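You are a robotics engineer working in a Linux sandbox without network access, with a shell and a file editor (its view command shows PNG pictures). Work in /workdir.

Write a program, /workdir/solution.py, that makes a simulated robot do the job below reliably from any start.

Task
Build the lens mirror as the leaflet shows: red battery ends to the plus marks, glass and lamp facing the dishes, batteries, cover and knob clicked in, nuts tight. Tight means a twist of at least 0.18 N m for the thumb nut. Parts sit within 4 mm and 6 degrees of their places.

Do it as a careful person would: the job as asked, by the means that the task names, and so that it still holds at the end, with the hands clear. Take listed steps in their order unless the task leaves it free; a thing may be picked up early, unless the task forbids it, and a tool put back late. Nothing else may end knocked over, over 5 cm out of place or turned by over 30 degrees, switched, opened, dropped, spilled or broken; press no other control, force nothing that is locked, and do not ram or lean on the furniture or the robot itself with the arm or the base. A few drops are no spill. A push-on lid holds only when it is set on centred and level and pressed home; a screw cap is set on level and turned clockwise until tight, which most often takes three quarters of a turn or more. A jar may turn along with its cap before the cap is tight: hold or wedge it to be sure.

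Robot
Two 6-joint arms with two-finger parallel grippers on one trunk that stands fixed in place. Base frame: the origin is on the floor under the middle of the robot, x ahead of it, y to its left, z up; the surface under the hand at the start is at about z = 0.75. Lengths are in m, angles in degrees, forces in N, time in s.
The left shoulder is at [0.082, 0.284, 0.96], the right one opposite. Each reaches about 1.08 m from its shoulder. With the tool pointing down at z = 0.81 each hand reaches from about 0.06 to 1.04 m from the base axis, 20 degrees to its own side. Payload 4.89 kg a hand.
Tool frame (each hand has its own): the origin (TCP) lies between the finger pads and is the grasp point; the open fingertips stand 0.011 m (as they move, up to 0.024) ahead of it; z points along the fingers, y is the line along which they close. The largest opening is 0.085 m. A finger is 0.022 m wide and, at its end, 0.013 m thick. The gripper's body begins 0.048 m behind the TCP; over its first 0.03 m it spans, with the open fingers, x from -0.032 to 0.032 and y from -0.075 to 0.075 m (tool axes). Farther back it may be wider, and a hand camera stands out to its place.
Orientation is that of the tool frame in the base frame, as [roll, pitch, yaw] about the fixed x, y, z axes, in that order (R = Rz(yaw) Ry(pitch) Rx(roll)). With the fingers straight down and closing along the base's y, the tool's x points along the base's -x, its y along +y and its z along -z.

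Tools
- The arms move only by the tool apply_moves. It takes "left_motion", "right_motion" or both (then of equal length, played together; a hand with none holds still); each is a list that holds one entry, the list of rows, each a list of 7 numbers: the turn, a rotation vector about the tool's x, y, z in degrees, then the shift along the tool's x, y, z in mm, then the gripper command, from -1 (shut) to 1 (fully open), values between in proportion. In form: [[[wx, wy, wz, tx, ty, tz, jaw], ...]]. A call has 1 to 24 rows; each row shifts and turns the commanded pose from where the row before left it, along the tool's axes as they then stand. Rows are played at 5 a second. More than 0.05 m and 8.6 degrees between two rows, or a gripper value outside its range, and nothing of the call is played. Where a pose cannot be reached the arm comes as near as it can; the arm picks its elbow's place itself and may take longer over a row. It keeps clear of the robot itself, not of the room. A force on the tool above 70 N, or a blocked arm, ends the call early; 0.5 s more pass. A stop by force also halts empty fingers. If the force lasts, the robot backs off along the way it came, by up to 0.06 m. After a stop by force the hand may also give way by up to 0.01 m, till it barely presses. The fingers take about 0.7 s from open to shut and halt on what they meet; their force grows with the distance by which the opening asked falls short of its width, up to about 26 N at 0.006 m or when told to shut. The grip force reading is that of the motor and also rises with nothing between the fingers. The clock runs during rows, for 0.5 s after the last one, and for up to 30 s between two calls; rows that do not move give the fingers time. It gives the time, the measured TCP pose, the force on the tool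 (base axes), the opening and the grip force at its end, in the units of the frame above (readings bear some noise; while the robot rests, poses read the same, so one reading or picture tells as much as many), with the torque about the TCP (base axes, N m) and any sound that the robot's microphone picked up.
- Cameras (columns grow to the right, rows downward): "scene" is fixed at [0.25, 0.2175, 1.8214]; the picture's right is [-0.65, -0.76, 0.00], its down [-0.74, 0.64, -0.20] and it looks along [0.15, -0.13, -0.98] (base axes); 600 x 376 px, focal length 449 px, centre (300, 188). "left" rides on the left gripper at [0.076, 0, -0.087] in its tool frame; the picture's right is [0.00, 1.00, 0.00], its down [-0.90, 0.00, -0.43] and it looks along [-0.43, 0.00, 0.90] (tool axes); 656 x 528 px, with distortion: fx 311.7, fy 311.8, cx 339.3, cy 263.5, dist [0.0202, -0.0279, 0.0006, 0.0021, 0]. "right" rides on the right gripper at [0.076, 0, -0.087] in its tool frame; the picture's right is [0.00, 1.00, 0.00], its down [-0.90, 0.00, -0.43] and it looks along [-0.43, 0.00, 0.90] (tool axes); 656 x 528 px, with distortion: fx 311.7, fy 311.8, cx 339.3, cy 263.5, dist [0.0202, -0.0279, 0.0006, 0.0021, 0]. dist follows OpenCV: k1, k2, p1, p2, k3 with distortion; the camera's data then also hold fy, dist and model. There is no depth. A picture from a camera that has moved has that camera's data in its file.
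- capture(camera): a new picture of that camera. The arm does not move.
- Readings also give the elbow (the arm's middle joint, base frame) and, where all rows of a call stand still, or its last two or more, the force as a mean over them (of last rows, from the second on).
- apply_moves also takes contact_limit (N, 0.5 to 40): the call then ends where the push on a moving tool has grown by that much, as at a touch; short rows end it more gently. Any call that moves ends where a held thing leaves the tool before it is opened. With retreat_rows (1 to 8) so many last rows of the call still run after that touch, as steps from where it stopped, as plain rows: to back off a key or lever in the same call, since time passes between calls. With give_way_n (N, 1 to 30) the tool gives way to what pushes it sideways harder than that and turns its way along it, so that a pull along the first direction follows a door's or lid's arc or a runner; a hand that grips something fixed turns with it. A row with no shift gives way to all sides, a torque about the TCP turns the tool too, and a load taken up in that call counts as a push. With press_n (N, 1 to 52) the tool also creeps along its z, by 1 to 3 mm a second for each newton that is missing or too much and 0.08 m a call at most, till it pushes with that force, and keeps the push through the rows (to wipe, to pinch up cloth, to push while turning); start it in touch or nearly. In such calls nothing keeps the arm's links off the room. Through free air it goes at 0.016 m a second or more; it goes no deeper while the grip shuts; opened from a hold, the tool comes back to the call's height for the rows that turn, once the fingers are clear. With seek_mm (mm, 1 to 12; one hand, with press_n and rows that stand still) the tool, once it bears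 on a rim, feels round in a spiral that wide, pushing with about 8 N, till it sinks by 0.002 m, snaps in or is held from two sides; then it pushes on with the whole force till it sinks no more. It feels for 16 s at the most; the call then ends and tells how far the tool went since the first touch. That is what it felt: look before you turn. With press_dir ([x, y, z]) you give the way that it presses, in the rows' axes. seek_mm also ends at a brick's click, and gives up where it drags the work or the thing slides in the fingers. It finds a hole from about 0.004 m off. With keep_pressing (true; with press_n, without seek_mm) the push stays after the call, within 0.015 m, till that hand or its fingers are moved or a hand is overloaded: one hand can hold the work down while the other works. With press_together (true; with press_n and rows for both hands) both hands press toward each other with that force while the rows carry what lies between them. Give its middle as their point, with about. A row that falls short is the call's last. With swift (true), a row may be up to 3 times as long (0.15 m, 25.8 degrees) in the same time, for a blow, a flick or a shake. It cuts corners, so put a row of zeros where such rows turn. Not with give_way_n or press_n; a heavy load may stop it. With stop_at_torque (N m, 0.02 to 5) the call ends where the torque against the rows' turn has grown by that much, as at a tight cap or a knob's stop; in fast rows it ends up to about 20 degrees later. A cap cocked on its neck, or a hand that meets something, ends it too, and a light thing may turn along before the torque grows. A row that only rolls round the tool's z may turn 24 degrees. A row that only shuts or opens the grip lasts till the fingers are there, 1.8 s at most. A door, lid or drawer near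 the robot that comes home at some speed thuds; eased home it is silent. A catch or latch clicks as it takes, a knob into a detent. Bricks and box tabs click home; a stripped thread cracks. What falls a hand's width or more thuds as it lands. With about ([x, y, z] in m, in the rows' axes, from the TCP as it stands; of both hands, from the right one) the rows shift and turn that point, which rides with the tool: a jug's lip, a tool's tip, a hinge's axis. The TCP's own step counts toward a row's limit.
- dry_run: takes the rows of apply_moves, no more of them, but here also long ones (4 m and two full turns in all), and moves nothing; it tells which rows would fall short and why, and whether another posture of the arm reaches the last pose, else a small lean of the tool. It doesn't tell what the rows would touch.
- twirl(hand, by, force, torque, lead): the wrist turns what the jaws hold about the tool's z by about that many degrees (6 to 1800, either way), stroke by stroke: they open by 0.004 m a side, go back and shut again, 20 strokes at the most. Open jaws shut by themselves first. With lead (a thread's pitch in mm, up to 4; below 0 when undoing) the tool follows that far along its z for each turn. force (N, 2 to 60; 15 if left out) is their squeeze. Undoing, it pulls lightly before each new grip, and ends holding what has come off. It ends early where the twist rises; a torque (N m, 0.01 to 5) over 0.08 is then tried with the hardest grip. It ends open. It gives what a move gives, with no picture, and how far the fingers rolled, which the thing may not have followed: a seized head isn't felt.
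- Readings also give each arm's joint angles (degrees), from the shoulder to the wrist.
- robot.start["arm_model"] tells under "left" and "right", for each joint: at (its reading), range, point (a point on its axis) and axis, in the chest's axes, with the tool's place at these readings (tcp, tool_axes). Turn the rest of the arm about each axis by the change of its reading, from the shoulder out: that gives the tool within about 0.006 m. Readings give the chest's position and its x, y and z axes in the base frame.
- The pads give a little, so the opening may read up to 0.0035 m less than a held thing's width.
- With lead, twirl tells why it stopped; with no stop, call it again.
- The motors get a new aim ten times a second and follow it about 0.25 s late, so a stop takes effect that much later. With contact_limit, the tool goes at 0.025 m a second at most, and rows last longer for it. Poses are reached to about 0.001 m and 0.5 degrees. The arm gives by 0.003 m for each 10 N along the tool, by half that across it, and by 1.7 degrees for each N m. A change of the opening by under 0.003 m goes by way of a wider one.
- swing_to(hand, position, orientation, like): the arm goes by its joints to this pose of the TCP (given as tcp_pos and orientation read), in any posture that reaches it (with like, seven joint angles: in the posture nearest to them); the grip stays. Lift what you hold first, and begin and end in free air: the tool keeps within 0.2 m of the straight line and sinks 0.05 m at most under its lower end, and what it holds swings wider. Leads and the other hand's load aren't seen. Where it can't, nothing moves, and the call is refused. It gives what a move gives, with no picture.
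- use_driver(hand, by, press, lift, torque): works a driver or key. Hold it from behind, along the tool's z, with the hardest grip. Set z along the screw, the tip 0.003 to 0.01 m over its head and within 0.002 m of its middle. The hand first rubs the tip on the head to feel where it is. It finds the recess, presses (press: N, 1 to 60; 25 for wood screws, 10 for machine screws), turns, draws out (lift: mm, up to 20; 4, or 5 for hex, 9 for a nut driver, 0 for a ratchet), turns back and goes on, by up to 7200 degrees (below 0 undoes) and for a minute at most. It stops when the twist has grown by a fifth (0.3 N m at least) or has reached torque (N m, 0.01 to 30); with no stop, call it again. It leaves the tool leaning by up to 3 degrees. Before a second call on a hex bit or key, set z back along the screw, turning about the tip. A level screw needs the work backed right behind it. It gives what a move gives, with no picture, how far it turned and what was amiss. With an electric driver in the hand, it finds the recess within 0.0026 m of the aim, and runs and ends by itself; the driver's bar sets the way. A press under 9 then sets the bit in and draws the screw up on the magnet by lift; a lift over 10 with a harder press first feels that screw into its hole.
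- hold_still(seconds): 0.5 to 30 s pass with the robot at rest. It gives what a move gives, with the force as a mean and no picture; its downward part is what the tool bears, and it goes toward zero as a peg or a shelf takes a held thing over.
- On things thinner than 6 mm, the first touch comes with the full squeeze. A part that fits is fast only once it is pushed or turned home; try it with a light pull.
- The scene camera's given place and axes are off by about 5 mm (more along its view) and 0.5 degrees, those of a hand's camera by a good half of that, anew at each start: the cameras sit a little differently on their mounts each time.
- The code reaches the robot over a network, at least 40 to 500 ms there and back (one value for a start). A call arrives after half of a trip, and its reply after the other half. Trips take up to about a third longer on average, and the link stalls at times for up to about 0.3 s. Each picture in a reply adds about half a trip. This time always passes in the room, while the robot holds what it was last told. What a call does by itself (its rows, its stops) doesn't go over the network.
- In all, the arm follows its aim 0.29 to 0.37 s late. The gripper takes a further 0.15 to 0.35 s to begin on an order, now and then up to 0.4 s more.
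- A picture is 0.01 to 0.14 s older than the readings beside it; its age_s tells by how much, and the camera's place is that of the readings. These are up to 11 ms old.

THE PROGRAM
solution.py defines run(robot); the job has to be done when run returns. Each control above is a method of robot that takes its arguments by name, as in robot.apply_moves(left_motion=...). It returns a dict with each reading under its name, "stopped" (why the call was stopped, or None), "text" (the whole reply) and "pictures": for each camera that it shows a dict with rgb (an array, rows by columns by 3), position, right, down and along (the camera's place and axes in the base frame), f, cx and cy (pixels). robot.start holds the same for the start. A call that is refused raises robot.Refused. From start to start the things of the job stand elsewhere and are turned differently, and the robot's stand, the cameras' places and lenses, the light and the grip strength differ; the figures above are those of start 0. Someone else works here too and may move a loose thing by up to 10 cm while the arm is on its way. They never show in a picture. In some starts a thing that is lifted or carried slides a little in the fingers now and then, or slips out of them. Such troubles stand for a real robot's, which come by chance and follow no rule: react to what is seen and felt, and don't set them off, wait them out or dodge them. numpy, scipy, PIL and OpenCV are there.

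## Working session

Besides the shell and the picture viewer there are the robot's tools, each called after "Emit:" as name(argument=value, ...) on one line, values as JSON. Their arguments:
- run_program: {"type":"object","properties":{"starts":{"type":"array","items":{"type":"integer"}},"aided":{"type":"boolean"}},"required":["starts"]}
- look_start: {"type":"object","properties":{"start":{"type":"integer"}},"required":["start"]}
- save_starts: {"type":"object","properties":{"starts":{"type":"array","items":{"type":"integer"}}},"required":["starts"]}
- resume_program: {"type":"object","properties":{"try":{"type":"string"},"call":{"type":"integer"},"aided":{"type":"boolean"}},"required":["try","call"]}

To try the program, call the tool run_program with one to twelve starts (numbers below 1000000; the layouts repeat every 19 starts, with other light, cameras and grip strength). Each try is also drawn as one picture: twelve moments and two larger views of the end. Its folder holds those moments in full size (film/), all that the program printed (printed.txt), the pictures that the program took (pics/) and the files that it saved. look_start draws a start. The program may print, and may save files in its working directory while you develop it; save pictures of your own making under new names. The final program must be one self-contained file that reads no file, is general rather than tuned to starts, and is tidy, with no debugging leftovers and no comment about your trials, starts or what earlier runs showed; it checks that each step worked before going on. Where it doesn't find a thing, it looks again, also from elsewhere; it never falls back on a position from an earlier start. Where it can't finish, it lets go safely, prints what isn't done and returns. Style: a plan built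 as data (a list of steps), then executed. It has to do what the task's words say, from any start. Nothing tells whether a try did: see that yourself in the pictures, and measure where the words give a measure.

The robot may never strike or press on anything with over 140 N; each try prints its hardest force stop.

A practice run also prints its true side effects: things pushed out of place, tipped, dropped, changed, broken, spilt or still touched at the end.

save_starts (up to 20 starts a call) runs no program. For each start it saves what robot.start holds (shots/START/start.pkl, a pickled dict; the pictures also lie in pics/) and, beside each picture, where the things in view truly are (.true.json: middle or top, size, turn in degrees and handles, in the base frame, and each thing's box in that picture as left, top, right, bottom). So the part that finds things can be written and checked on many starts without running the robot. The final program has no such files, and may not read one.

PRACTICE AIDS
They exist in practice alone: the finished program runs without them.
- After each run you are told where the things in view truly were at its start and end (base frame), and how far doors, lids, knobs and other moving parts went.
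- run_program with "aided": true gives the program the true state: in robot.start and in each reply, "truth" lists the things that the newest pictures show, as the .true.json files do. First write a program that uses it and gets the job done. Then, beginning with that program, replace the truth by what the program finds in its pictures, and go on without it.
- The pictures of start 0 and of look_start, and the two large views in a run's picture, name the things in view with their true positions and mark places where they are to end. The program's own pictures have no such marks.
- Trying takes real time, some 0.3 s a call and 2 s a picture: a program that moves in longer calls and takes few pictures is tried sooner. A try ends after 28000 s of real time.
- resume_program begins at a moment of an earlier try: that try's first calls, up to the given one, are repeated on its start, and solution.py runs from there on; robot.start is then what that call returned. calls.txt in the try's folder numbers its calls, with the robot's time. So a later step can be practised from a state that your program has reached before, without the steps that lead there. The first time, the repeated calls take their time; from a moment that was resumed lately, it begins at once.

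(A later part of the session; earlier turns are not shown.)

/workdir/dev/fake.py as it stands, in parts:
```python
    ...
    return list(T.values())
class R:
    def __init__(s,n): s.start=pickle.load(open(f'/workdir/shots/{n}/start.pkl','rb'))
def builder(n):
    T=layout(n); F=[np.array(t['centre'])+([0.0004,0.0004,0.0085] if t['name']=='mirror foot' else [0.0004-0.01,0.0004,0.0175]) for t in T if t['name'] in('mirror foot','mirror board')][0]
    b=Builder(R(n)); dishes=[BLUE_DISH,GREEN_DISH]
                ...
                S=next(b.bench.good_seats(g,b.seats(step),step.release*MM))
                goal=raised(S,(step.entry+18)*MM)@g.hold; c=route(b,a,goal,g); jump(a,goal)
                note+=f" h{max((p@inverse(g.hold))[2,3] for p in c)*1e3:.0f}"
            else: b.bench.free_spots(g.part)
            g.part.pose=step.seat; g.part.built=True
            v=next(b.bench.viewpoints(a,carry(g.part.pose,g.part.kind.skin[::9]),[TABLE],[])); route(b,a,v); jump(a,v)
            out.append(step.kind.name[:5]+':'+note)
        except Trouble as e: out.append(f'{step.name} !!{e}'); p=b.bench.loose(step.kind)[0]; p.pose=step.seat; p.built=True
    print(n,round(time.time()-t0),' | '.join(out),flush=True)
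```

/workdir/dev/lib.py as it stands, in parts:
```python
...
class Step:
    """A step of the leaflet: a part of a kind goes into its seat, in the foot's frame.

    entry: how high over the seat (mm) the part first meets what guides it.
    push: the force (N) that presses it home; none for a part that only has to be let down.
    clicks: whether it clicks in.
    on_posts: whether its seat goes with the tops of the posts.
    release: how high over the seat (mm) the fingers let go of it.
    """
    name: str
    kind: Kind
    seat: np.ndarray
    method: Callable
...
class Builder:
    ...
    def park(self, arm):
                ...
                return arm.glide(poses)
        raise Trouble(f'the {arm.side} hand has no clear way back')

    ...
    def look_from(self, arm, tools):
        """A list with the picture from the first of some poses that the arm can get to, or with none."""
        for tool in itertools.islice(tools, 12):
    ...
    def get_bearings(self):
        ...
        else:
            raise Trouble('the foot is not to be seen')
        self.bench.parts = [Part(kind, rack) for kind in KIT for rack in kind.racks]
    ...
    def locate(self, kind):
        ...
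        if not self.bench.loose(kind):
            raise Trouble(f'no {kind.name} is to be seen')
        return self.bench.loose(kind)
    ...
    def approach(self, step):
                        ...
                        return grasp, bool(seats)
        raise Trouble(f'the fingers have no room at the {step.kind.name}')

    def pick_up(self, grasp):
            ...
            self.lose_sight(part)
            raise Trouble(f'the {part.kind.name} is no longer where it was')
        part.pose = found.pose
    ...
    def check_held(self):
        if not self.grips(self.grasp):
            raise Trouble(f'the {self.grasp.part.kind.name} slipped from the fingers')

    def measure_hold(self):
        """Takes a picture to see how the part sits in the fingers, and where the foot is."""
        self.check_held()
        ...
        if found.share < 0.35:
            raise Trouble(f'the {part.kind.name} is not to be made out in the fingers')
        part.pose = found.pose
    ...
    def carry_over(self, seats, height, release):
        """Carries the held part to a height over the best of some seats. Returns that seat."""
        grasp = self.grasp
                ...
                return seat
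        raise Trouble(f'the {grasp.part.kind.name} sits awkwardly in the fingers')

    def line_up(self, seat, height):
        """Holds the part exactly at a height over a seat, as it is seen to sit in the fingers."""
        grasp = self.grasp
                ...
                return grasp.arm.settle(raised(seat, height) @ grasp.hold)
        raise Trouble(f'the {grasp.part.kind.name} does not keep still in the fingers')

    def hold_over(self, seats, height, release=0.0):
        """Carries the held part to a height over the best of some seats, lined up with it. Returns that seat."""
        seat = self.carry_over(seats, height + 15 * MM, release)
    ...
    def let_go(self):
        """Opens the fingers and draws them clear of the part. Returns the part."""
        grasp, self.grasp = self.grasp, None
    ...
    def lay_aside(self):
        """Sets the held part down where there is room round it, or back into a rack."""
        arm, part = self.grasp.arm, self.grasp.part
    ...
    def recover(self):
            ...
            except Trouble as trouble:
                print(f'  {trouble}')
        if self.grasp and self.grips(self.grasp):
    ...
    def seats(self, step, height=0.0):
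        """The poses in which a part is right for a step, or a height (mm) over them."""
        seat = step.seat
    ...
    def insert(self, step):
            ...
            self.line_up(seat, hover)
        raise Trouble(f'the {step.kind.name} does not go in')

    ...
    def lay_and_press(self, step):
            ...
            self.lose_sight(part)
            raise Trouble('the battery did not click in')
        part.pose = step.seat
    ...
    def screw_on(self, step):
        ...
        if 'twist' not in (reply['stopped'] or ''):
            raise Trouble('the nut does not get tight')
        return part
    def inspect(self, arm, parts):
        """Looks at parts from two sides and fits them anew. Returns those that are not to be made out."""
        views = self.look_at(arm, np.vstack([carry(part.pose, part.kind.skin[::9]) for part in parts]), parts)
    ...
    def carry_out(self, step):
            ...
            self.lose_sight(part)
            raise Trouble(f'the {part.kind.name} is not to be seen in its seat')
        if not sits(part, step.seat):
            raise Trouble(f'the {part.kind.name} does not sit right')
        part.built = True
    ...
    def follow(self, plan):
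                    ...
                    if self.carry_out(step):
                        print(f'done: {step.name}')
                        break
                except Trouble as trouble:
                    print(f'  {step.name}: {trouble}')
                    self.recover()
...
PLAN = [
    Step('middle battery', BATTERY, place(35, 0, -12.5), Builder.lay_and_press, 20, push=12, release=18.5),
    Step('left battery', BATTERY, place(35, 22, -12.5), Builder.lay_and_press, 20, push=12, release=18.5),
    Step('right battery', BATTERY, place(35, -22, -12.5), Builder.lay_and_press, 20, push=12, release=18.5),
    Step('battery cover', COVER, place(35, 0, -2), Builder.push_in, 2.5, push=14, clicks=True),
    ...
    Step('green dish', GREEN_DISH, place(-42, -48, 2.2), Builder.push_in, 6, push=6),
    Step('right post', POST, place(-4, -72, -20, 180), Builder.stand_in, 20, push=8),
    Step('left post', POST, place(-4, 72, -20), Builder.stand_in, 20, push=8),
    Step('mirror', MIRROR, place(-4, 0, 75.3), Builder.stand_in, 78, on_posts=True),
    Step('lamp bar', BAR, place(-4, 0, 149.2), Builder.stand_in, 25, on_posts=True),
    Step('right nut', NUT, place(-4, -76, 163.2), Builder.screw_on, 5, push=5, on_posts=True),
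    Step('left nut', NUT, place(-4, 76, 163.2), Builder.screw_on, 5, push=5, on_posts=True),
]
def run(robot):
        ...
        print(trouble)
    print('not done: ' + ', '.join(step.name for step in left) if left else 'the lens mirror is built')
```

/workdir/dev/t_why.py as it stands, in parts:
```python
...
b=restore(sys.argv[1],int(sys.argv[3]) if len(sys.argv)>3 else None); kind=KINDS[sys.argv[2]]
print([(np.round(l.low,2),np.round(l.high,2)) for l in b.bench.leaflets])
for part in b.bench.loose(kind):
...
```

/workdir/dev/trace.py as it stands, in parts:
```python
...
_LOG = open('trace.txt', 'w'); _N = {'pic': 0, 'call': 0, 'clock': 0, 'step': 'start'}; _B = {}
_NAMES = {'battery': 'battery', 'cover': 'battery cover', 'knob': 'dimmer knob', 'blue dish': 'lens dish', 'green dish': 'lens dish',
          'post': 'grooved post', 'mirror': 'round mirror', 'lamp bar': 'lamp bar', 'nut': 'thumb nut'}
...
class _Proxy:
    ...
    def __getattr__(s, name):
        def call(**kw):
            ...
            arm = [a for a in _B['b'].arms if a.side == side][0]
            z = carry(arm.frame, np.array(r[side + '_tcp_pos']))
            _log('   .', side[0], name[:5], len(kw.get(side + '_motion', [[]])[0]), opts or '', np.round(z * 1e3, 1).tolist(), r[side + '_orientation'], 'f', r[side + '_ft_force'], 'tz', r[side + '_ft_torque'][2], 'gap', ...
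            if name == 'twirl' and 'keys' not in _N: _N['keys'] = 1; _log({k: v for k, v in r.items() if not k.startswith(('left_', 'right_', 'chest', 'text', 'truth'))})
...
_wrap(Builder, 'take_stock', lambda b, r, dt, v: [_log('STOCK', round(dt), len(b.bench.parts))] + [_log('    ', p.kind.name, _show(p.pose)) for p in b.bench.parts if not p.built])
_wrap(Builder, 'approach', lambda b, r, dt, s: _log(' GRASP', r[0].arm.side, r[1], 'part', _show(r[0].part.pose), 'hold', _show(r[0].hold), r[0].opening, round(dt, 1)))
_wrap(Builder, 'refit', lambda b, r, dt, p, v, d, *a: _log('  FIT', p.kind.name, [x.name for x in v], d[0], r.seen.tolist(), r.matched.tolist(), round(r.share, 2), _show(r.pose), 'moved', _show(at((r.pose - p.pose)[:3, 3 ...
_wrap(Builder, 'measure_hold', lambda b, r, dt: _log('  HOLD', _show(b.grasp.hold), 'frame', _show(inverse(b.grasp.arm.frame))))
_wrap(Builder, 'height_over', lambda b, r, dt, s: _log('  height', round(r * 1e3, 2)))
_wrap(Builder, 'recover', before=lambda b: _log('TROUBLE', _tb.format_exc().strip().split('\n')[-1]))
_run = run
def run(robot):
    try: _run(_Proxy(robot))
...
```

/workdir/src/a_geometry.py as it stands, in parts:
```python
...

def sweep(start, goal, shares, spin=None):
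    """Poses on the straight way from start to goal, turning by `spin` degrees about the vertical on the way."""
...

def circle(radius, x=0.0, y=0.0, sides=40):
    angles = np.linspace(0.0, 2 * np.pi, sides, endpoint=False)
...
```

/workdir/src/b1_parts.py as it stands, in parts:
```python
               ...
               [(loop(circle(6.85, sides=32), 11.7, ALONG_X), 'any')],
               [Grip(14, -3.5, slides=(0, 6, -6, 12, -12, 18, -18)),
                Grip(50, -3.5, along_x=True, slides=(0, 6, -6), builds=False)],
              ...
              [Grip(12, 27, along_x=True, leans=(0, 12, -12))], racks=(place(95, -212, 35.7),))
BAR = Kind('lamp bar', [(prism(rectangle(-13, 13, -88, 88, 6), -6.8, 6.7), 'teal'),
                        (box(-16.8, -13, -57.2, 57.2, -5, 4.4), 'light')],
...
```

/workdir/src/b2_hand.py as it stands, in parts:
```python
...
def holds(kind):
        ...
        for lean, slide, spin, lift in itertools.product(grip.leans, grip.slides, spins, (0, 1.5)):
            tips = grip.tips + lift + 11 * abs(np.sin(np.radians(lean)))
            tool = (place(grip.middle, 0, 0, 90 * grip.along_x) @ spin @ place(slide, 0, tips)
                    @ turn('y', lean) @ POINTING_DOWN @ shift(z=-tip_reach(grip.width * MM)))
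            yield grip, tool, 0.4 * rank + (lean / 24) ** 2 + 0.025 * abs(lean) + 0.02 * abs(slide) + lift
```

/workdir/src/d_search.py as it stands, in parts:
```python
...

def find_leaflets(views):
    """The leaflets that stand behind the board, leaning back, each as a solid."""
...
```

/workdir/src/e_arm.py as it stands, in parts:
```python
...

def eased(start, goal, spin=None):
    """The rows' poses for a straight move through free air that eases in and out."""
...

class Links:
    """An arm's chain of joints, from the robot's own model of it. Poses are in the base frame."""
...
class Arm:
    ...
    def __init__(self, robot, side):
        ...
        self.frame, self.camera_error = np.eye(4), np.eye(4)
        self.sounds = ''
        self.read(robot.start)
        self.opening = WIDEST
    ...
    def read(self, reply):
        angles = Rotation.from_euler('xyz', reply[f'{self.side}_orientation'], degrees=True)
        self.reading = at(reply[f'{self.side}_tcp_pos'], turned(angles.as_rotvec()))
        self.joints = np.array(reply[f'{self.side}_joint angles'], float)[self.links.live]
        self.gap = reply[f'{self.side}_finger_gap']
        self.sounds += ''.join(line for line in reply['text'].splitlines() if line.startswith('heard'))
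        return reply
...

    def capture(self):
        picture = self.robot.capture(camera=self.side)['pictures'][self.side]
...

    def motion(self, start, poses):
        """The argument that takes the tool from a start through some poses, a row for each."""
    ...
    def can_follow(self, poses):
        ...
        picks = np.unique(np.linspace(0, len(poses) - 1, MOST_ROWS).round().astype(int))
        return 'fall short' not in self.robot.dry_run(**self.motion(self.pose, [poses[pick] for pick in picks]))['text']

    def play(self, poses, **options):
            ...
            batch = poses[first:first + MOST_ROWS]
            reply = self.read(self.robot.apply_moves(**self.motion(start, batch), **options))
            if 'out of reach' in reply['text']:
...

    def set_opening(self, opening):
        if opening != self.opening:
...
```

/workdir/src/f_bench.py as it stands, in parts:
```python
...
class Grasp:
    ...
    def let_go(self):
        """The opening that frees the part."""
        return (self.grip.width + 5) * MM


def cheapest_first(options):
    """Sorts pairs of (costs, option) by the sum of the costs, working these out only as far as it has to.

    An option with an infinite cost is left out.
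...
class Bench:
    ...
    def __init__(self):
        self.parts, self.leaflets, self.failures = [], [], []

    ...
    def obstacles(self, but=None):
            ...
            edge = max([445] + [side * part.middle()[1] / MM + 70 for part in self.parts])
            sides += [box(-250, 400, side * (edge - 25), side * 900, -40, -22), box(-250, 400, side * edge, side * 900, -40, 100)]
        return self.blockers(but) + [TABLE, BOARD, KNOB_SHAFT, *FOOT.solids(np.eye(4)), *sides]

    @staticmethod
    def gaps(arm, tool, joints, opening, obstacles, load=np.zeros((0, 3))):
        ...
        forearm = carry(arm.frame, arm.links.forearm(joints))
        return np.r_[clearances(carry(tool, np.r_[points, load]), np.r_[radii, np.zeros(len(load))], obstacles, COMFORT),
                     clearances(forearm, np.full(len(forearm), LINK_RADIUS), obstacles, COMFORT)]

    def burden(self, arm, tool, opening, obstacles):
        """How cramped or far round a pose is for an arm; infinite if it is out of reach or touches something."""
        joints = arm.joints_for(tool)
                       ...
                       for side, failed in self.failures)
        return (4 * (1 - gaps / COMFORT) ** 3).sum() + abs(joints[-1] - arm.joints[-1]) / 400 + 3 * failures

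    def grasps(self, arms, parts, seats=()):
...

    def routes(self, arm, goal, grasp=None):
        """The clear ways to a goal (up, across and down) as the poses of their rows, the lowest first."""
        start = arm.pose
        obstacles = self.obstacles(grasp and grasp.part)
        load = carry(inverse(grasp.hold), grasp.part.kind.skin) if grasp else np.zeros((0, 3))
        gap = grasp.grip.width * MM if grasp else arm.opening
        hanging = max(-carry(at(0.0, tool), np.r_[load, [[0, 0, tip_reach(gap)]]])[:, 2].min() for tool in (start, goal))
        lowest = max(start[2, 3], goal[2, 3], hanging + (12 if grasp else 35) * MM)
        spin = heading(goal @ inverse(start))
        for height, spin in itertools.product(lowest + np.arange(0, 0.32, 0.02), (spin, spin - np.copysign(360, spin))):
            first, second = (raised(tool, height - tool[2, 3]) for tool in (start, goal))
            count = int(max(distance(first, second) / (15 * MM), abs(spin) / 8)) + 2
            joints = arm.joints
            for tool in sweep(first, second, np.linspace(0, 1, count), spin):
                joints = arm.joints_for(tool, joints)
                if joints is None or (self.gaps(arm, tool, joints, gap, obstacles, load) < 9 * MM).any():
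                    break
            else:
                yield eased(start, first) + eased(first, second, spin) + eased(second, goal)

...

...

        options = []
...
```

```bash
cd /workdir; cp -r src backup/src_011; cd dev; python - <<'E'
from ed import *
# geometry: a bend in sweeps
between('a_geometry.py','def sweep(','def circle(','''def sweep(start, goal, shares, spin=None, bend=0.0):
    """Poses on the way from start to goal, turning by `spin` degrees about the vertical and bulging by a vector."""
    spin = heading(goal @ inverse(start)) if spin is None else spin
    rest = turn_vector(inverse(start) @ turn('z', -spin) @ goal)
    return [at(start[:3, 3] + share * ((goal - start)[:3, 3] + 4 * (1 - share) * bend),
               turn('z', share * spin) @ start @ turned(share * rest)) for share in shares]


''')
sub('b1_parts.py',"slides=(0, 6, -6, 12, -12, 18, -18)","slides=(0, 6, -6, 12, -12)")
between('b2_hand.py','            tips = grip.tips','            yield grip','''            dip = 11 * np.sin(np.radians(lean))
            tool = (place(grip.middle, 0, 0, 90 * grip.along_x) @ spin @ place(slide - dip, 0, grip.tips + lift + abs(dip))
                    @ turn('y', lean) @ POINTING_DOWN @ shift(z=-tip_reach(grip.width * MM)))
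''')
# one leaflet
between('d_search.py','def find_leaflets(',None,'''def find_leaflet(views):
    """The leaflet that stands behind the board, leaning back, as a solid; None if it is not to be made out."""
    points = print_points(views)
    points = points[(points[:, 0] > 0.15) & (points[:, 2] > TABLE_TOP + 15 * MM) & (points[:, 2] < 0.28)]
    points = np.unique(np.round(points / (2 * MM)), axis=0) * 2 * MM
    frames = [turn('z', yaw) @ turn('y', lean) for yaw in range(-40, 41) for lean in range(18, 35, 2)]
    depths = np.array([frame[:3, 0] for frame in frames]) @ points.T
    bins = np.arange(0, 0.8, 2 * MM)
    votes = ndimage.uniform_filter1d(np.array([np.histogram(row, bins)[0] for row in depths], float), 3) * 3
    if votes.max() < 15:
        return None
    best, depth = np.unravel_index(votes.argmax(), votes.shape)
    frame = frames[best] @ shift(bins[depth] + MM)
    local = carry(inverse(frame), points) / MM
    left, right = np.percentile(local[np.abs(local[:, 0]) < 4, 1], [2, 98])
    unseen = max(420 - (right - left), 30)
    low, high = ((z - frame[2, 3]) / frame[2, 2] / MM for z in (TABLE_TOP, 0.245))
    return box(-4, 15, left - unseen, right + unseen, low, high, frame)


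''')
# arm
between('e_arm.py','def eased(','class Links','''def eased(start, goal, spin=None, bend=0.0):
    """The rows' poses for a move through free air (see sweep) that eases in and out."""
    spin = heading(goal @ inverse(start)) if spin is None else spin
    way = np.hypot(distance(start, goal), 4 * np.linalg.norm(bend))
    length = max(way / (45 * MM), (abs(spin) + apart(turn('z', spin) @ start, goal)) / 8)
    count = int(np.ceil(length - 0.002)) + (2 if length > 0.25 else 0)
    paces = np.minimum(np.minimum(np.arange(count) + 1, count - np.arange(count)), 3)
    return sweep(start, goal, np.cumsum(paces) / paces.sum(), spin, bend)


''')
sub('e_arm.py',"""        self.sounds = ''
        self.read(robot.start)""","""        self.offset, self.shots = np.zeros(3), []
        self.sounds = ''
        self.read(robot.start)""")
sub('e_arm.py',"self.reading = at(reply[f'{self.side}_tcp_pos'], turned(angles.as_rotvec()))","self.reading = at(reply[f'{self.side}_tcp_pos'] + self.offset, turned(angles.as_rotvec()))")
between('e_arm.py','    def capture(self):','    def motion(','''    def ask(self, control, **arguments):
        try:
            return getattr(self.robot, control)(**arguments)
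        except self.robot.Refused as refusal:
            raise Trouble(f'{control} was refused: {refusal}') from refusal

    def capture(self):
        view = View(self.ask('capture', camera=self.side)['pictures'][self.side], self.mount, self.gap)
        self.shots.append((self.reading, view.tool))
        return view.place(self.frame, self.camera_error)

    def align(self):
        """Makes the pose readings agree with the camera's places, by an offset of the readings and one of the mount."""
        slopes = np.vstack([np.c_[reading[:3, :3], np.eye(3)] for reading, _ in self.shots] + [0.1 * np.eye(6)])
        misses = np.concatenate([(tool - reading)[:3, 3] for reading, tool in self.shots] + [np.zeros(6)])
        on_tool, self.offset = np.linalg.lstsq(slopes, misses, rcond=None)[0].reshape(2, 3)
        self.mount, self.reading = shift(*on_tool) @ self.mount, shift(*self.offset) @ self.reading

''')
sub('e_arm.py',"        return 'fall short' not in self.robot.dry_run(**self.motion(self.pose, [poses[pick] for pick in picks]))['text']",
"        reply = self.ask('dry_run', **self.motion(self.pose, [poses[pick] for pick in picks]))\n        return 'fall short' not in reply['text']")
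sub('e_arm.py',"self.read(self.robot.apply_moves(**self.motion(start, batch), **options))","self.read(self.ask('apply_moves', **self.motion(start, batch), **options))")
sub('e_arm.py','''    def set_opening(self, opening):''','''    def rise(self, height):
        """Goes straight up. Returns whether something held it back."""
        return self.feel(raised(self.pose, height), 12, 5 * MM)

    def twirl(self, degrees, pitch, torque):
        """Turns a nut clockwise, stroke by stroke. Returns how far the fingers rolled, and why they stopped."""
        reply = self.read(self.ask('twirl', hand=self.side, by=degrees, lead=pitch / MM, torque=torque))
        self.opening = self.gap
        return reply['fingers rolled'], reply['stopped']

    def set_opening(self, opening):''')
sub('e_arm.py','''        self.gap = reply[f'{self.side}_finger_gap']
''','''        self.gap, self.torque = reply[f'{self.side}_finger_gap'], np.array(reply[f'{self.side}_ft_torque'])
''')
# bench
sub('f_bench.py',"self.parts, self.leaflets, self.failures = [], [], []","self.parts, self.leaflet, self.failures = [], [], []")
sub('f_bench.py',"self.leaflets","self.leaflet",0)
sub('f_bench.py',"""            sides += [box(-250, 400, side * (edge - 25), side * 900, -40, -22), box(-250, 400, side * edge, side * 900, -40, 100)]
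""","""            sides += [box(-250, 400, side * (edge - 25), side * 900, -40, -22),
                      box(-250, 400, side * edge, side * 900, -40, 100)]
""")
sub('f_bench.py',"""        return np.r_[clearances(carry(tool, np.r_[points, load]), np.r_[radii, np.zeros(len(load))], obstacles, COMFORT),
""","""        points, radii = carry(tool, np.r_[points, load]), np.r_[radii, np.zeros(len(load))]
        return np.r_[clearances(points, radii, obstacles, COMFORT),
""")
sub('f_bench.py',"How cramped or far round a pose","How cramped, far out or far round a pose")
sub('f_bench.py',"""        return (4 * (1 - gaps / COMFORT) ** 3).sum() + abs(joints[-1] - arm.joints[-1]) / 400 + 3 * failures
""","""        stretch = (max(60 - joints[2], 0) / 25) ** 2
        return (4 * (1 - gaps / COMFORT) ** 3).sum() + stretch + abs(joints[-1] - arm.joints[-1]) / 400 + 3 * failures
""")
between('f_bench.py','    def routes(','    def viewpoints(','''    def routes(self, arm, goal, grasp=None):
        """The clear ways to a goal (up, across and down) as the poses of their rows, the lowest first.

        A held part is carried round tall things where it can be, so that it would not fall far.
        """
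        start = arm.pose
        obstacles = self.obstacles(grasp and grasp.part)
        load = carry(inverse(grasp.hold), grasp.part.kind.skin) if grasp else np.zeros((0, 3))
        gap = grasp.grip.width * MM if grasp else arm.opening

        def passes(tools, joints, margin):
            """The joint angles at the last of some poses; None if one of them is out of reach or cramped."""
            for tool in tools:
                joints = arm.joints_for(tool, joints)
                if joints is None or (self.gaps(arm, tool, joints, gap, obstacles, load) < margin).any():
                    return None
            return joints

        lowest = np.r_[load, [[0, 0, tip_reach(gap)]]]
        hanging = max(-carry(at(0.0, tool), lowest)[:, 2].min() for tool in (start, goal))
        floor = max(min(start[2, 3], goal[2, 3]), hanging + (12 if grasp else 35) * MM)
        turning = heading(goal @ inverse(start))
        aside = np.cross(UP, unit((goal - start)[:3, 3] * (1, 1, 0)))
        bends = [width * MM * aside for width in ((0, 50, -50, 100, -100, 150, -150) if grasp else (0,))]
        for height in floor + np.arange(0, 0.36, 0.02):
            first, last = (raised(tool, max(height - tool[2, 3], 0.0)) for tool in (start, goal))
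            for spin, bend in itertools.product((turning, turning - np.copysign(360, turning)), bends):
                count = int(max((distance(first, last) + np.linalg.norm(bend)) / (15 * MM), abs(spin) / 8)) + 2
                joints = passes(sweep(first, last, np.linspace(0, 1, count), spin, bend), arm.joints, 9 * MM)
                down = sweep(last, goal, np.linspace(0, 1, int(distance(last, goal) / (20 * MM)) + 1, endpoint=False))
                if joints is not None and passes(down, joints, 0.0) is not None:
                    yield eased(start, first) + eased(first, last, spin, bend) + eased(last, goal)
                    break

''')
E
cat > ../src/g_build.py <<'E'
# ---------------------------------------------------------------------------------------------------------------
# Getting about, and looking
# ---------------------------------------------------------------------------------------------------------------

KIT = {POST: 2, MIRROR: 1, BAR: 1, BLUE_DISH: 1, GREEN_DISH: 1, BATTERY: 3, KNOB: 1, NUT: 2, COVER: 1}
FOOT_HEIGHT = 0.75 - TABLE_TOP

# Where the left camera stands (mm) and how its hand is turned (yaw, pitch); the right one mirrors it.
# The first looks are in the base frame, the others in the foot's.
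FIRST_LOOKS = [((400, 280, 1230), 0, 12), ((520, 120, 1250), 0, 20), ((380, 100, 1250), 0, 0)]
SURVEY_LOOKS = [((-100, 360, 317), 0, 0), ((170, 360, 317), 0, 25), ((170, 130, 317), 0, 25), ((-100, 130, 317), 0, 0)]
CALIBRATION_LOOKS = [((-120, -44, 215), 20, -5), ((-25, 95, 260), -75, 5), ((75, 65, 260), -140, 5),
                     ((55, -32, 250), -30, 40)]
SEARCH_SPOTS = [np.array([x, y, 0.0]) * MM for y in (0, 170, 340, -170, -340) for x in (180, 30, -120)]


class Scout:
    """Moves the hands through free air, and keeps track of what stands on the bench."""

    def __init__(self, robot):
        self.arms = [Arm(robot, side) for side in ('left', 'right')]
        self.bench = Bench()
        self.grasp = None
        self.last_seen = {}

    def travel(self, arm, goal, beyond=None, rest=4):
        """Takes a hand to a goal by a clear way, if there is one from which it could go on to a pose beyond.

        Returns whether it did.
        """
        for other in self.arms:
            if other is not arm and distance(other.pose, other.home) > 0.02:
                self.park(other)
        onward = [goal] if beyond is None else eased(goal, raised(beyond, -8 * MM))
        for poses in itertools.islice(self.bench.routes(arm, goal, self.grasp), 0, 6, 2):
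            if arm.can_follow(poses + onward):
                arm.glide(poses, rest)
                return True
        return False

    def park(self, arm):
        for _ in range(3):
            for poses in self.bench.routes(arm, arm.home):
                if arm.can_follow(poses + [arm.home]):
                    return arm.glide(poses)
            arm.rise(30 * MM)
        raise Trouble(f'the {arm.side} hand has no clear way back')

    def look_from(self, arm, tools):
        """A list with the picture from the first of some poses that the arm can get to, or with none."""
        for tool in itertools.islice(tools, 12):
            if self.travel(arm, tool, rest=0 if arm.opening < WIDEST else 4):
                arm.set_opening(WIDEST)
                return [arm.capture()]
        return []

    def look_round(self, arm, looks, frame=np.eye(4)):
        """Pictures from those of some camera places that the arm can get to, or near to."""
        views, obstacles = [], self.bench.obstacles()

        def roomy(tool):
            return np.isfinite(self.bench.burden(arm, tool, WIDEST, obstacles))

        for (x, y, z), yaw, pitch in looks:
            camera = turn('z', arm.outward * yaw) @ turn('y', pitch) @ POINTING_DOWN @ arm.mount
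            tool = frame @ at(np.array([x, arm.outward * y, z]) * MM, camera) @ inverse(arm.mount)
            tools = (shift(ahead, 0, height) @ tool for ahead in (0.0, 0.05) for height in (0.0, 0.04, 0.08))
            views += self.look_from(arm, filter(roomy, tools))
        return views

    def look_at(self, arms, points, but=(), count=2):
        """Pictures of some points from different sides, by the first of some arms that has room to take them."""
        others = [solid for part in self.bench.parts if part not in but for solid in part.solids()]
        views = []
        for arm in arms:
            for _ in range(count - len(views)):
                views += self.look_from(arm, self.bench.viewpoints(arm, points, others + self.bench.leaflet, views))
        return views

    def look_about(self, spot):
        """Pictures of the ground round a spot."""
        points = np.array([*spot[:2], ground(spot)]) + np.array([[-50, -50, 0], [0, 0, 10], [50, 50, 0]]) * MM
        return self.look_at(sorted(self.arms, key=lambda arm: -arm.outward * spot[1]), points, count=3)

    def get_bearings(self):
        """Finds the foot, calibrates both cameras on it, and finds the leaflet and the parts."""
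        base = shift(-0.47, 0, -FOOT_HEIGHT)
        for arm in self.arms:
            arm.frame = base
            arm.go_to(raised(arm.pose, max(0.0, 1.12 - arm.reading[2, 3])))
        views = {arm: [] for arm in self.arms}
        for look in FIRST_LOOKS:
            for arm in self.arms[::-1]:
                views[arm] += self.look_round(arm, [look], base)
            foot = find_foot(sum(views.values(), []))
            if foot is not None:
                break
        else:
            raise Trouble('the foot is not to be seen')
        self.bench.parts = [Part(kind, rack) for kind in KIT for rack in kind.racks]
        for arm in self.arms:
            arm.frame = inverse(foot) @ base
        overview = []
        for arm in self.arms:
            views[arm] += self.look_round(arm, SURVEY_LOOKS)
            overview += views[arm]
            views[arm] += self.look_round(arm, CALIBRATION_LOOKS)
            arm.align()
            arm.frame, arm.camera_error = calibrate(arm.frame, views[arm], self.bench.blockers())
            for view in views[arm]:
                view.place(arm.frame, arm.camera_error)
        self.bench.parts, self.bench.leaflet = [], [find_leaflet(overview) or LEAFLET_AT_NEAREST]
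        self.take_stock(sum(views.values(), []))

    def refit(self, part, views, doubt, reaches=(6, 3, 2, 1.5), pivot=None):
        if part.kind is MIRROR and len(views) == 1:
            # A hand over the mirror sees it edge on, and so does not see how it is turned about its own axis.
            doubt = (*doubt[:3], 0, *doubt[4:])
        blockers = self.bench.blockers(part) + ([] if part.kind is BATTERY else FOOT.solids(np.eye(4)))
        return fit(part.kind, part.pose, views, blockers, doubt, reaches, pivot)

    def take_stock(self, views):
        """Strikes out the loose parts that some pictures show to be gone, and searches them for missing ones."""
        for part in [part for part in self.bench.parts if not part.built]:
            found = self.refit(part, views, (2, 2, 1, 2, 2, 2), (4, 2.5, 1.5))
            if np.count_nonzero(found.seen > 30) > 1 and found.share < 0.25:
                self.lose_sight(part)
        for kind, count in KIT.items():
            missing = count - sum(part.kind is kind for part in self.bench.parts)
            for found in find_parts(kind, views, self.bench.blockers(), missing) if missing and views else ():
                self.bench.parts.append(Part(kind, found.pose))
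                self.last_seen.pop(kind, None)

    def lose_sight(self, part):
        self.bench.parts.remove(part)
        self.last_seen[part.kind] = part.middle()

    def searches(self, kind):
        """Sets of new pictures in which a part may show: where one last was, from high up, and spot by spot."""
        if kind in self.last_seen:
            yield self.look_about(self.last_seen.pop(kind))
        yield [view for arm in self.arms for view in self.look_round(arm, SURVEY_LOOKS)]
        yield from map(self.look_about, SEARCH_SPOTS)

    def locate(self, kind):
        """The loose parts of a kind. They are looked for if one has gone astray, or if none is known."""
        searches = self.searches(kind)
        while kind in self.last_seen or not self.bench.loose(kind):
            views = next(searches, None)
            if views is None:
                raise Missing(f'no {kind.name} is to be seen')
            self.take_stock(views)
        return self.bench.loose(kind)

    def inspect(self, arm, parts):
        """Looks at parts from two sides and fits them anew. Returns those that are not to be made out."""
        points = np.vstack([carry(part.pose, part.kind.skin[::9]) for part in parts])
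        views = self.look_at(sorted(self.arms, key=lambda other: other is not arm), points, parts)
        if not views:
            raise Trouble('the hands have no room to look')
        unclear = []
        for part in parts:
            found = self.refit(part, views, (0.3, 0.3, 2, 2, 2, 2) if part.kind is POST else (2, 2, 2, 2, 2, 2))
            if found.share > 0.4:
                part.pose = found.pose
            else:
                unclear.append(part)
        return unclear


# ---------------------------------------------------------------------------------------------------------------
# Taking, carrying and putting down
# ---------------------------------------------------------------------------------------------------------------

class Handler(Scout):
    """Handles one part at a time: that of `grasp`."""

    def approach(self, kind, seats):
        """Brings a hand over a part. Returns the grasp, and whether it can put the part into one of the seats."""
        parts = self.locate(kind)
        for aims in (seats, ()):
            tried = []
            for grasp in self.bench.grasps(self.arms, parts, aims):
                arm, goal = grasp.arm, grasp.part.pose @ grasp.hold
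                if not any(side == arm.side and distance(goal, other) < 0.03 and apart(goal, other) < 10
                           for side, other in tried):
                    tried.append((arm.side, goal))
                    arm.set_opening(grasp.opening)
                    if self.travel(arm, grasp.part.pose @ raised(grasp.hold, APPROACH), goal):
                        return grasp, bool(aims)
        self.lose_sight(parts[0])
        raise Trouble(f'the fingers have no room at the {kind.name}')

    def pick_up(self, grasp):
        """With the hand over a part: sees that it still lies there, grips it and lifts it."""
        arm, part = grasp.arm, grasp.part
        found = self.refit(part, [arm.capture()], (2, 2, 1, 3, 3, 3))
        if found.share < 0.45 or distance(found.pose, part.pose) > 4 * MM:
            self.lose_sight(part)
            raise Trouble(f'the {part.kind.name} is no longer where it was')
        part.pose = found.pose
        goal = part.pose @ grasp.hold
        try:
            arm.settle(part.pose @ raised(grasp.hold, APPROACH - 5 * MM))
            if arm.feel(goal, 6, 4 * MM) and distance(arm.pose, goal) > 3 * MM:
                raise Trouble(f'the fingers met something on their way to the {part.kind.name}')
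            arm.settle(goal)
            miss = (inverse(goal) @ arm.pose)[:3, 3]
            grasp.hold = grasp.hold @ shift(miss[0], 0, miss[2])
            arm.set_opening(0.0)
            if not grasp.firm() or arm.rise(30 * MM) or not grasp.firm():
                raise Trouble(f'the {part.kind.name} did not come up with the fingers')
        except Trouble:
            self.bench.failures.append((arm.side, goal))
            self.lose_sight(part)
            arm.set_opening(grasp.opening)
            arm.rise(APPROACH)
            raise
        self.grasp = grasp

    def fetch(self, kind, seats):
        """Takes a part so that it can go into one of some seats; where that cannot be, it is first laid elsewhere."""
        for _ in range(3):
            grasp, builds = self.approach(kind, seats)
            self.pick_up(grasp)
            if builds:
                return
            self.lay_aside()
        raise Trouble(f'the {kind.name} cannot be held as it has to be')

    def check_held(self):
        if not self.grasp.firm():
            raise Trouble(f'the {self.grasp.part.kind.name} slipped from the fingers')

    def measure_hold(self):
        """Takes a picture to see how the part sits in the fingers, and where the foot is."""
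        self.check_held()
        arm, part = self.grasp.arm, self.grasp.part
        view = arm.capture()
        part.pose = view.tool @ inverse(self.grasp.hold)
        pads = at(carry(view.tool, (tip_reach(arm.gap) - 8 * MM) * UP), part.pose)
        order = [1, 0, 2, 4, 3, 5] if self.grasp.grip.along_x else range(6)
        found = self.refit(part, [view], np.take((1.5, 0.3, 0.5, 0.4, 1.5, 0.7), order), (4, 2.5, 1.5), pads)
        slid = self.refit(part, [view], np.take((8, 0.3, 8, 0.4, 12, 0.7), order), (16, 10, 6, 3, 2, 1.5), pads)
        if slid.score > found.score + 0.25 * found.seen.sum():
            found = slid
        if found.share < 0.35:
            raise Trouble(f'the {part.kind.name} is not to be made out in the fingers')
        part.pose = found.pose
        self.grasp.hold = inverse(part.pose) @ view.tool
        foot = fit(FOOT, np.eye(4), [view], self.bench.blockers(), (0.7, 0.7, 0.1, 0, 0, 0.3), (4, 2.5, 1.5))
        if foot.share > 0.7 and foot.matched.sum() > 80:
            arm.frame = inverse(foot.pose) @ arm.frame

    def carry_over(self, seats, height, release):
        """Carries the held part to a height over the best of some seats. Returns that seat."""
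        grasp = self.grasp
        for seat in itertools.islice(self.bench.good_seats(grasp, seats, release), 12):
            if self.travel(grasp.arm, raised(seat, height) @ grasp.hold, raised(seat, release) @ grasp.hold):
                self.measure_hold()
                return seat
        raise Trouble(f'the {grasp.part.kind.name} sits awkwardly in the fingers')

    def line_up(self, seat, height):
        """Holds the part exactly at a height over a seat, as it is seen to sit in the fingers."""
        grasp = self.grasp
        for _ in range(4):
            aimed = grasp.hold
            grasp.arm.settle(raised(seat, height) @ aimed)
            self.measure_hold()
            if distance(inverse(aimed), inverse(grasp.hold)) < 1 * MM:
                return grasp.arm.settle(raised(seat, height) @ grasp.hold)
        raise Trouble(f'the {grasp.part.kind.name} does not keep still in the fingers')

    def hold_over(self, seats, height, release=0.0):
        """Carries the held part to a height over the best of some seats, lined up with it. Returns that seat."""
        seat = self.carry_over(seats, height + 15 * MM, release)
        if next(self.bench.good_seats(self.grasp, [seat], release), None) is None:
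            seat = self.carry_over(seats, height + 15 * MM, release)
        self.line_up(seat, height)
        return seat

    def height_over(self, seat):
        return (self.grasp.arm.pose @ inverse(self.grasp.hold) - seat)[2, 3]

    def let_go(self):
        """Opens the fingers and draws them clear of the part. Returns the part."""
        grasp, self.grasp = self.grasp, None
        grasp.part.pose = grasp.arm.pose @ inverse(grasp.hold)
        grasp.arm.set_opening(grasp.let_go)
        top = grasp.part.kind.corners(grasp.part.pose)[:, 2].max()
        grasp.arm.rise(max(top + 40 * MM - grasp.arm.pose[2, 3], 20 * MM))
        return grasp.part

    def lay_aside(self):
        """Sets the held part down where there is room round it, or back into a rack."""
        arm, part = self.grasp.arm, self.grasp.part
        ways = SPINS[::3] if part.kind.twins is SPINS else (np.eye(4), HALF_TURN)
        depth = (28 if part.kind.racks else 10) * MM
        spot = self.hold_over([spot @ way for spot in self.bench.free_spots(part) for way in ways], depth)
        arm.lower(depth + 3 * MM, 3, 2 * MM)
        if part.kind.racks and self.height_over(spot) > 5 * MM:
            arm.press(8, seek_mm=4)
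        self.let_go()
        if self.inspect(arm, [part]):
            self.lose_sight(part)

    def recover(self):
        """After trouble: puts down a part that is still held, or notes one that has fallen."""
        if self.grasp and self.grasp.firm():
            try:
                self.lay_aside()
            except Trouble as trouble:
                print(f'  {trouble}')
        if self.grasp and self.grasp.firm():
            self.grasp.arm.lower(0.25, 3, 3 * MM)
            self.lose_sight(self.let_go())
        if self.grasp:
            grasp, self.grasp = self.grasp, None
            grasp.part.pose = grasp.arm.pose @ inverse(grasp.hold)
            self.lose_sight(grasp.part)
            grasp.arm.set_opening(grasp.let_go)
            grasp.arm.rise(30 * MM)


# ---------------------------------------------------------------------------------------------------------------
# Building
# ---------------------------------------------------------------------------------------------------------------

STUD_TIP = np.array([0, 4, 187]) * MM
NUT_PITCH, NUT_TRAVEL, NUT_TORQUE = 1.0 * MM, 6 * MM, 0.28
TRIES = 7


@dataclass(eq=False)
class Step:
    """A step of the leaflet: a part of a kind goes into its seat, in the foot's frame.

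    put: the way in which the held part is put there.
    entry: how high over the seat (mm) the part first meets what guides it.
    push: the force (N) that presses it home; none for a part that only has to be let down.
    clicks: whether it clicks in.
    slack: how high over the seat (mm) it may come to rest in the fingers and still count as in.
    release: how high over the seat (mm) the fingers let go of it.
    on_posts: whether its seat goes with the tops of the posts.
    fasten: what is done to it once the fingers have let go.
    """
    name: str
    kind: Kind
    seat: np.ndarray
    put: Callable
    entry: float
    push: float = 0.0
    clicks: bool = False
    slack: float = 2.0
    release: float = 0.0
    on_posts: bool = False
    fasten: Callable = None

    def met_by(self, part):
        """Whether a part is as near to this seat as the job asks."""
        kind = self.kind
        axes = [2] if kind.twins is SPINS else [0] if kind.rolls else [0, 2]
        angle = min(max(angle_between(part.pose[:3, axis], (self.seat @ twin)[:3, axis]) for axis in axes)
                    for twin in kind.twins)
        return np.linalg.norm(part.middle() - Part(kind, self.seat).middle()) < 4 * MM and angle < 6


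class Builder(Handler):
    """Carries out the steps. `placed` holds the part that has been put in for each of them so far."""

    def __init__(self, robot):
        super().__init__(robot)
        self.placed, self.done = {}, []
        self.worker = self.arms[0]

    def posts(self):
        return [part for part in self.placed.values() if part.kind is POST]

    def seats(self, step, height=0.0):
        """The poses in which a part is right for a step, or a height (mm) over them."""
        seat = step.seat
        if step.on_posts:
            studs = sorted((carry(post.pose, STUD_TIP) for post in self.posts()), key=lambda stud: stud[1])
            middle = studs[int(seat[1, 3] > 0)] if step.kind is NUT else np.mean(studs, 0)
            across = studs[1] - studs[0]
            seat = at((*middle[:2], seat[2, 3]), turned(np.arctan2(-across[0], across[1]) * UP) @ seat)
        return [raised(seat, height * MM) @ twin for twin in step.kind.twins]

    # -- Putting the held part in ------------------------------------------------------------------------------

    def lay_on(self, step):
        """For a battery: it is laid on its clips."""
        hover = (step.entry + 3) * MM
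        self.hold_over(self.seats(step), hover, step.release * MM)
        self.worker.lower(hover - 4 * MM, 3, 2 * MM)
        self.check_held()

    def push_in(self, step):
        """Lowers the part into its seat and presses it home; where it bears on a rim, it feels for the way in."""
        arm, hover = self.worker, (step.entry + 3) * MM
        seat = self.hold_over(self.seats(step, step.release), hover)

        def home():
            return self.height_over(seat) < step.slack * MM and (not step.clicks or 'snap' in arm.sounds)

        for _ in range(3):
            arm.sounds = ''
            if not arm.lower(9 * MM, 2.5, 1 * MM) and hover > 7 * MM:
                arm.lower(self.height_over(seat) + 2 * MM, 4, 2 * MM)
            self.check_held()
            if step.push or self.height_over(seat) < hover - 9 * MM:
                arm.press(step.push or 5)
            if step.push and not home():
                arm.press(step.push, seek_mm=3)
            self.check_held()
            if home():
                return
            arm.rise(hover + 2 * MM - self.height_over(seat))
            self.line_up(seat, hover)
        raise Trouble(f'the {step.kind.name} does not go in')

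    def stand_in(self, step):
        """For a part that has play in its seat: it is set straight once it is in."""
        self.push_in(step)
        upright = step.seat @ self.grasp.hold
        self.worker.go_to(at((*upright[:2, 3], self.worker.pose[2, 3]), upright), rest=2)

    # -- Making it fast ----------------------------------------------------------------------------------------

    def reach_over(self, tools, opening):
        """Brings the working hand, or else the other, over the roomiest of some poses. Returns that pose."""
        obstacles = self.bench.obstacles()
        for arm in sorted(self.arms, key=lambda arm: arm is not self.worker):
            options = (([self.bench.burden(arm, raised(tool, 25 * MM), opening, obstacles)], tool) for tool in tools)
            for tool in cheapest_first(options):
                arm.set_opening(opening)
                if self.travel(arm, raised(tool, 25 * MM), tool):
                    self.worker = arm
                    return tool
        raise Trouble('the fingers have no room')

    def press_in(self, step, part):
        """Presses a battery into its clips with the shut fingers."""
        part.pose = raised(step.seat, 5 * MM)
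        top = raised(step.seat, 7 * MM + tip_reach(0.0))
        tool = self.reach_over([top @ turn('z', yaw) @ POINTING_DOWN for yaw in (90, -90)], 0.0)
        arm = self.worker
        arm.settle(raised(tool, 18 * MM))
        arm.lower(20 * MM, 6, 2 * MM)
        arm.press(step.push)
        if 'snap' not in arm.sounds:
            arm.press(2 * step.push)
        height = (arm.pose - tool)[2, 3]
        arm.rise(30 * MM)
        if 'snap' not in arm.sounds and height > 1.5 * MM:
            self.take_back(step)
            raise Trouble('the battery did not click in')
        part.pose = step.seat

    def centre_on(self, nut):
        """Sets the open fingers round a nut on its stud, where a picture shows it: the posts have play."""
        arm, grip = self.worker, NUT.grips[0]
        found = self.refit(nut, [arm.capture()], (4, 4, 0.3, 1, 1, 0), (10, 6, 3, 2, 1.5))
        if found.share > 0.4:
            nut.pose = at(found.pose[:3, 3], np.eye(4))
        middle = raised(nut.pose, grip.tips * MM + tip_reach(grip.width * MM))
        tool = middle @ turn('z', heading(arm.pose @ POINTING_DOWN)) @ POINTING_DOWN
        arm.go_to(at((*tool[:2, 3], arm.pose[2, 3]), tool))
        if distance(arm.pose, tool) > 5 * MM and arm.feel(tool, 6, 3 * MM) and distance(arm.pose, tool) > 3 * MM:
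            arm.rise(30 * MM)
            raise Trouble('the fingers met something on their way to the nut')
        arm.settle(tool)

    def screw_down(self, step, nut):
        """Turns a nut down its stud until it is tight."""
        nut.pose = at(nut.pose[:3, 3], np.eye(4))
        top = raised(nut.pose, tip_reach(NUT.grips[0].width * MM))
        self.reach_over([top @ spin @ POINTING_DOWN for spin in SPINS], (NUT.grips[0].width + 12) * MM)
        for _ in range(12):
            self.centre_on(nut)
            rolled, stopped = self.worker.twirl(720, NUT_PITCH, NUT_TORQUE)
            nut.pose = raised(nut.pose, -min(NUT_PITCH * rolled / 360, (nut.pose - step.seat)[2, 3]))
            if stopped:
                break
        self.worker.rise(30 * MM)
        if not stopped:
            raise Trouble('the nut does not get tight')

    # -- Following the plan ------------------------------------------------------------------------------------

    def take_back(self, step):
        """Counts the part of a step as loose again, and as lying nobody knows quite where."""
        self.lose_sight(self.placed.pop(step))

    def check(self, step):
        """Looks whether the part of a step sits right, and how the posts stand by now."""
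        part = self.placed[step]
        posts = [post for post in self.posts() if post is not part]
        if part in self.inspect(self.worker, [part] + posts):
            self.take_back(step)
            raise Trouble(f'the {part.kind.name} is not to be seen in its seat')
        if not step.met_by(part):
            if not (step.clicks or step.kind is NUT):
                self.placed.pop(step).built = False
            raise Trouble(f'the {part.kind.name} does not sit right')

    def carry_out(self, step):
        """One attempt at a step; a part that has been put in already stays where it is."""
        if step not in self.placed:
            self.fetch(step.kind, self.seats(step, step.release))
            self.worker = self.grasp.arm
            step.put(self, step)
            self.worker.sounds = ''
            self.placed[step] = self.grasp.part
            self.grasp.part.built = True
            self.let_go()
        if step.fasten:
            step.fasten(self, step, self.placed[step])
        self.check(step)

    def follow(self, plan):
        """Carries out the steps in their order, as far as it can."""
        for step in plan:
            for _ in range(TRIES):
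                try:
                    self.carry_out(step)
                    break
                except Trouble as trouble:
                    print(f'  {step.name}: {trouble}')
                    self.recover()
                    if isinstance(trouble, Missing):
                        return
            else:
                return
            self.done.append(step)
            print(f'done: {step.name}')

    def review(self):
        """Looks over the whole mirror once more. A step whose part is seen out of place no longer counts as done."""
        steps = [step for step in self.done if step.kind is not BATTERY]
        unclear = self.inspect(self.worker, [self.placed[step] for step in steps]) if steps else []
        for step in steps:
            if self.placed[step] not in unclear and not step.met_by(self.placed[step]):
                self.done.remove(step)

    def stand_back(self):
        """Puts down whatever is still held, and takes both hands out of the way."""
        for action in (self.recover, *(functools.partial(self.park, arm) for arm in self.arms)):
            try:
                action()
            except Trouble as trouble:
                print(trouble)


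def battery_step(name, y):
    return Step(name, BATTERY, place(35, y, -12.5), Builder.lay_on, 20, push=12, release=18.5, fasten=Builder.press_in)


def nut_step(name, y):
    return Step(name, NUT, place(-4, y, 163.2), Builder.push_in, 5, push=5, release=6, on_posts=True,
                fasten=Builder.screw_down)


PLAN = [
    battery_step('middle battery', 0),
    battery_step('left battery', 22),
    battery_step('right battery', -22),
    Step('battery cover', COVER, place(35, 0, -2), Builder.push_in, 2.5, push=14, clicks=True, slack=5),
    Step('dimmer knob', KNOB, place(-42, 0, 8.3), Builder.push_in, 9.5, push=14, clicks=True, slack=5),
    Step('blue dish', BLUE_DISH, place(-42, 48, 2.2), Builder.push_in, 6, push=6),
    Step('green dish', GREEN_DISH, place(-42, -48, 2.2), Builder.push_in, 6, push=6),
    Step('right post', POST, place(-4, -72, -20, 180), Builder.stand_in, 20, push=8),
    Step('left post', POST, place(-4, 72, -20), Builder.stand_in, 20, push=8),
    Step('mirror', MIRROR, place(-4, 0, 75.3), Builder.stand_in, 78, slack=8, on_posts=True),
    Step('lamp bar', BAR, place(-4, 0, 149.2), Builder.stand_in, 25, on_posts=True),
    nut_step('right nut', -76),
    nut_step('left nut', 76),
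]


def run(robot):
    builder = Builder(robot)
    try:
        builder.get_bearings()
        builder.follow(PLAN)
        builder.review()
    except Trouble as trouble:
        print(trouble)
    builder.stand_back()
    left = [step.name for step in PLAN if step not in builder.done]
    print(f'not done: {", ".join(left)}' if left else 'the lens mirror is built')
E
python - <<'E'
from ed import *
sub('e_arm.py','''def eased(''','''class Missing(Trouble):
    """A part is nowhere to be found."""


def eased(''')
sub('f_bench.py','''        return (self.grip.width + 5) * MM
''','''        return (self.grip.width + 5) * MM

    def firm(self):
        """Whether the shut fingers stand as far apart as they do on the part."""
        return -3.5 * MM < self.arm.gap - self.grip.width * MM < 2.5 * MM
''')
sub('f_bench.py',"for solid in others], 0).mean()","for solid in others + [TABLE]], 0).mean()")
E
python build.py; python - <<'E'
import re
s=open('trace.py').read()
s=s.replace("b.bench.leaflets","b.bench.leaflet")
s=s.replace("_wrap(Builder, 'approach', lambda b, r, dt, s:","_wrap(Builder, 'approach', lambda b, r, dt, k, s:")
s=s.replace("z = carry(arm.frame, np.array(r[side + '_tcp_pos']))","z = carry(arm.frame, np.array(r[side + '_tcp_pos']) + arm.offset)")
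s=s.replace("_wrap(Builder, 'height_over'","_wrap(Builder, 'review', before=lambda b: _log('STEP review'))\n_wrap(Builder, 'pick_up', lambda b, r, dt, g: _log(' LIFTED', g.part.kind.name))\n_wrap(Builder, 'height_over'")
s=s.replace("_wrap(Builder, 'recover', before=lambda b: _log('TROUBLE', _tb.format_exc().strip().split('\\n')[-1]))","_wrap(Builder, 'recover', before=lambda b: 'NoneType: None' in _tb.format_exc() or _log('TROUBLE', _tb.format_exc().strip().split('\\n')[-1]))")
s=s.replace("'tz', r[side + '_ft_torque'][2],","'tz', r[side + '_ft_torque'][2], *(['top', round(_N.pop('top'))] if 'top' in _N else []),")
s=s.replace("_run = run\n","""def _glide(arm, poses, *a, **k):
    g = _B['b'].grasp
    if g and len(poses) > 6: _N['top'] = max(g.part.kind.corners(p @ inverse(g.hold))[:, 2].min() for p in poses) * 1e3
_wrap(Arm, 'glide', before=_glide)
_run = run
""")
open('trace.py','w').write(s)
for f in ('state.py','fake.py','t_why.py','t_why2.py'):
    s=open(f).read().replace('bench.leaflets','bench.leaflet').replace("class R:\n","class R:\n    Refused=KeyError\n"); open(f,'w').write(s)
s=open('fake.py').read()
s=s.replace("g.part.pose=step.seat; g.part.built=True\n","g.part.pose=step.seat; g.part.built=True; b.placed[step]=g.part\n").replace("p.pose=step.seat; p.built=True","p.pose=step.seat; p.built=True; b.placed[step]=p")
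s=s.replace("""if t['name'] in('mirror foot','mirror board')][0]""","""if t['name'] in('mirror foot','mirror board')]; F=(F+[np.array(t['centre'])-[0.095,-0.212,0.0357] for t in T if t['name']=='round mirror'])[0]""")
s=s.replace("""note+=f" h{max((p@inverse(g.hold))[2,3] for p in c)*1e3:.0f}\"""","""note+=f" h{max(step.kind.corners(p@inverse(g.hold))[:,2].min() for p in c)*1e3:.0f}\"""")
s=s.replace("route(b,a,v); jump(a,v)","route(b,a,v); jump(a,v); route(b,a,a.home)")
s=s.replace("goal=raised(S,(step.entry+18)*MM)","goal=raised(S,(step.entry+18+6*(step.kind is NUT))*MM)")
open('fake.py','w').write(s)
E
(python fake.py 0 1 2 3 4 5 6 7 8 9 > ../tmp/f1.txt 2>&1 &  python fake.py 10 11 12 13 14 15 16 17 18 > ../tmp/f2.txt 2>&1; wait); cat ../tmp/f1.txt ../tmp/f2.txt
```

```text
Still running in the background as job /tmp/bash_jobs.1000/46457e799011 (pid 3764).
```

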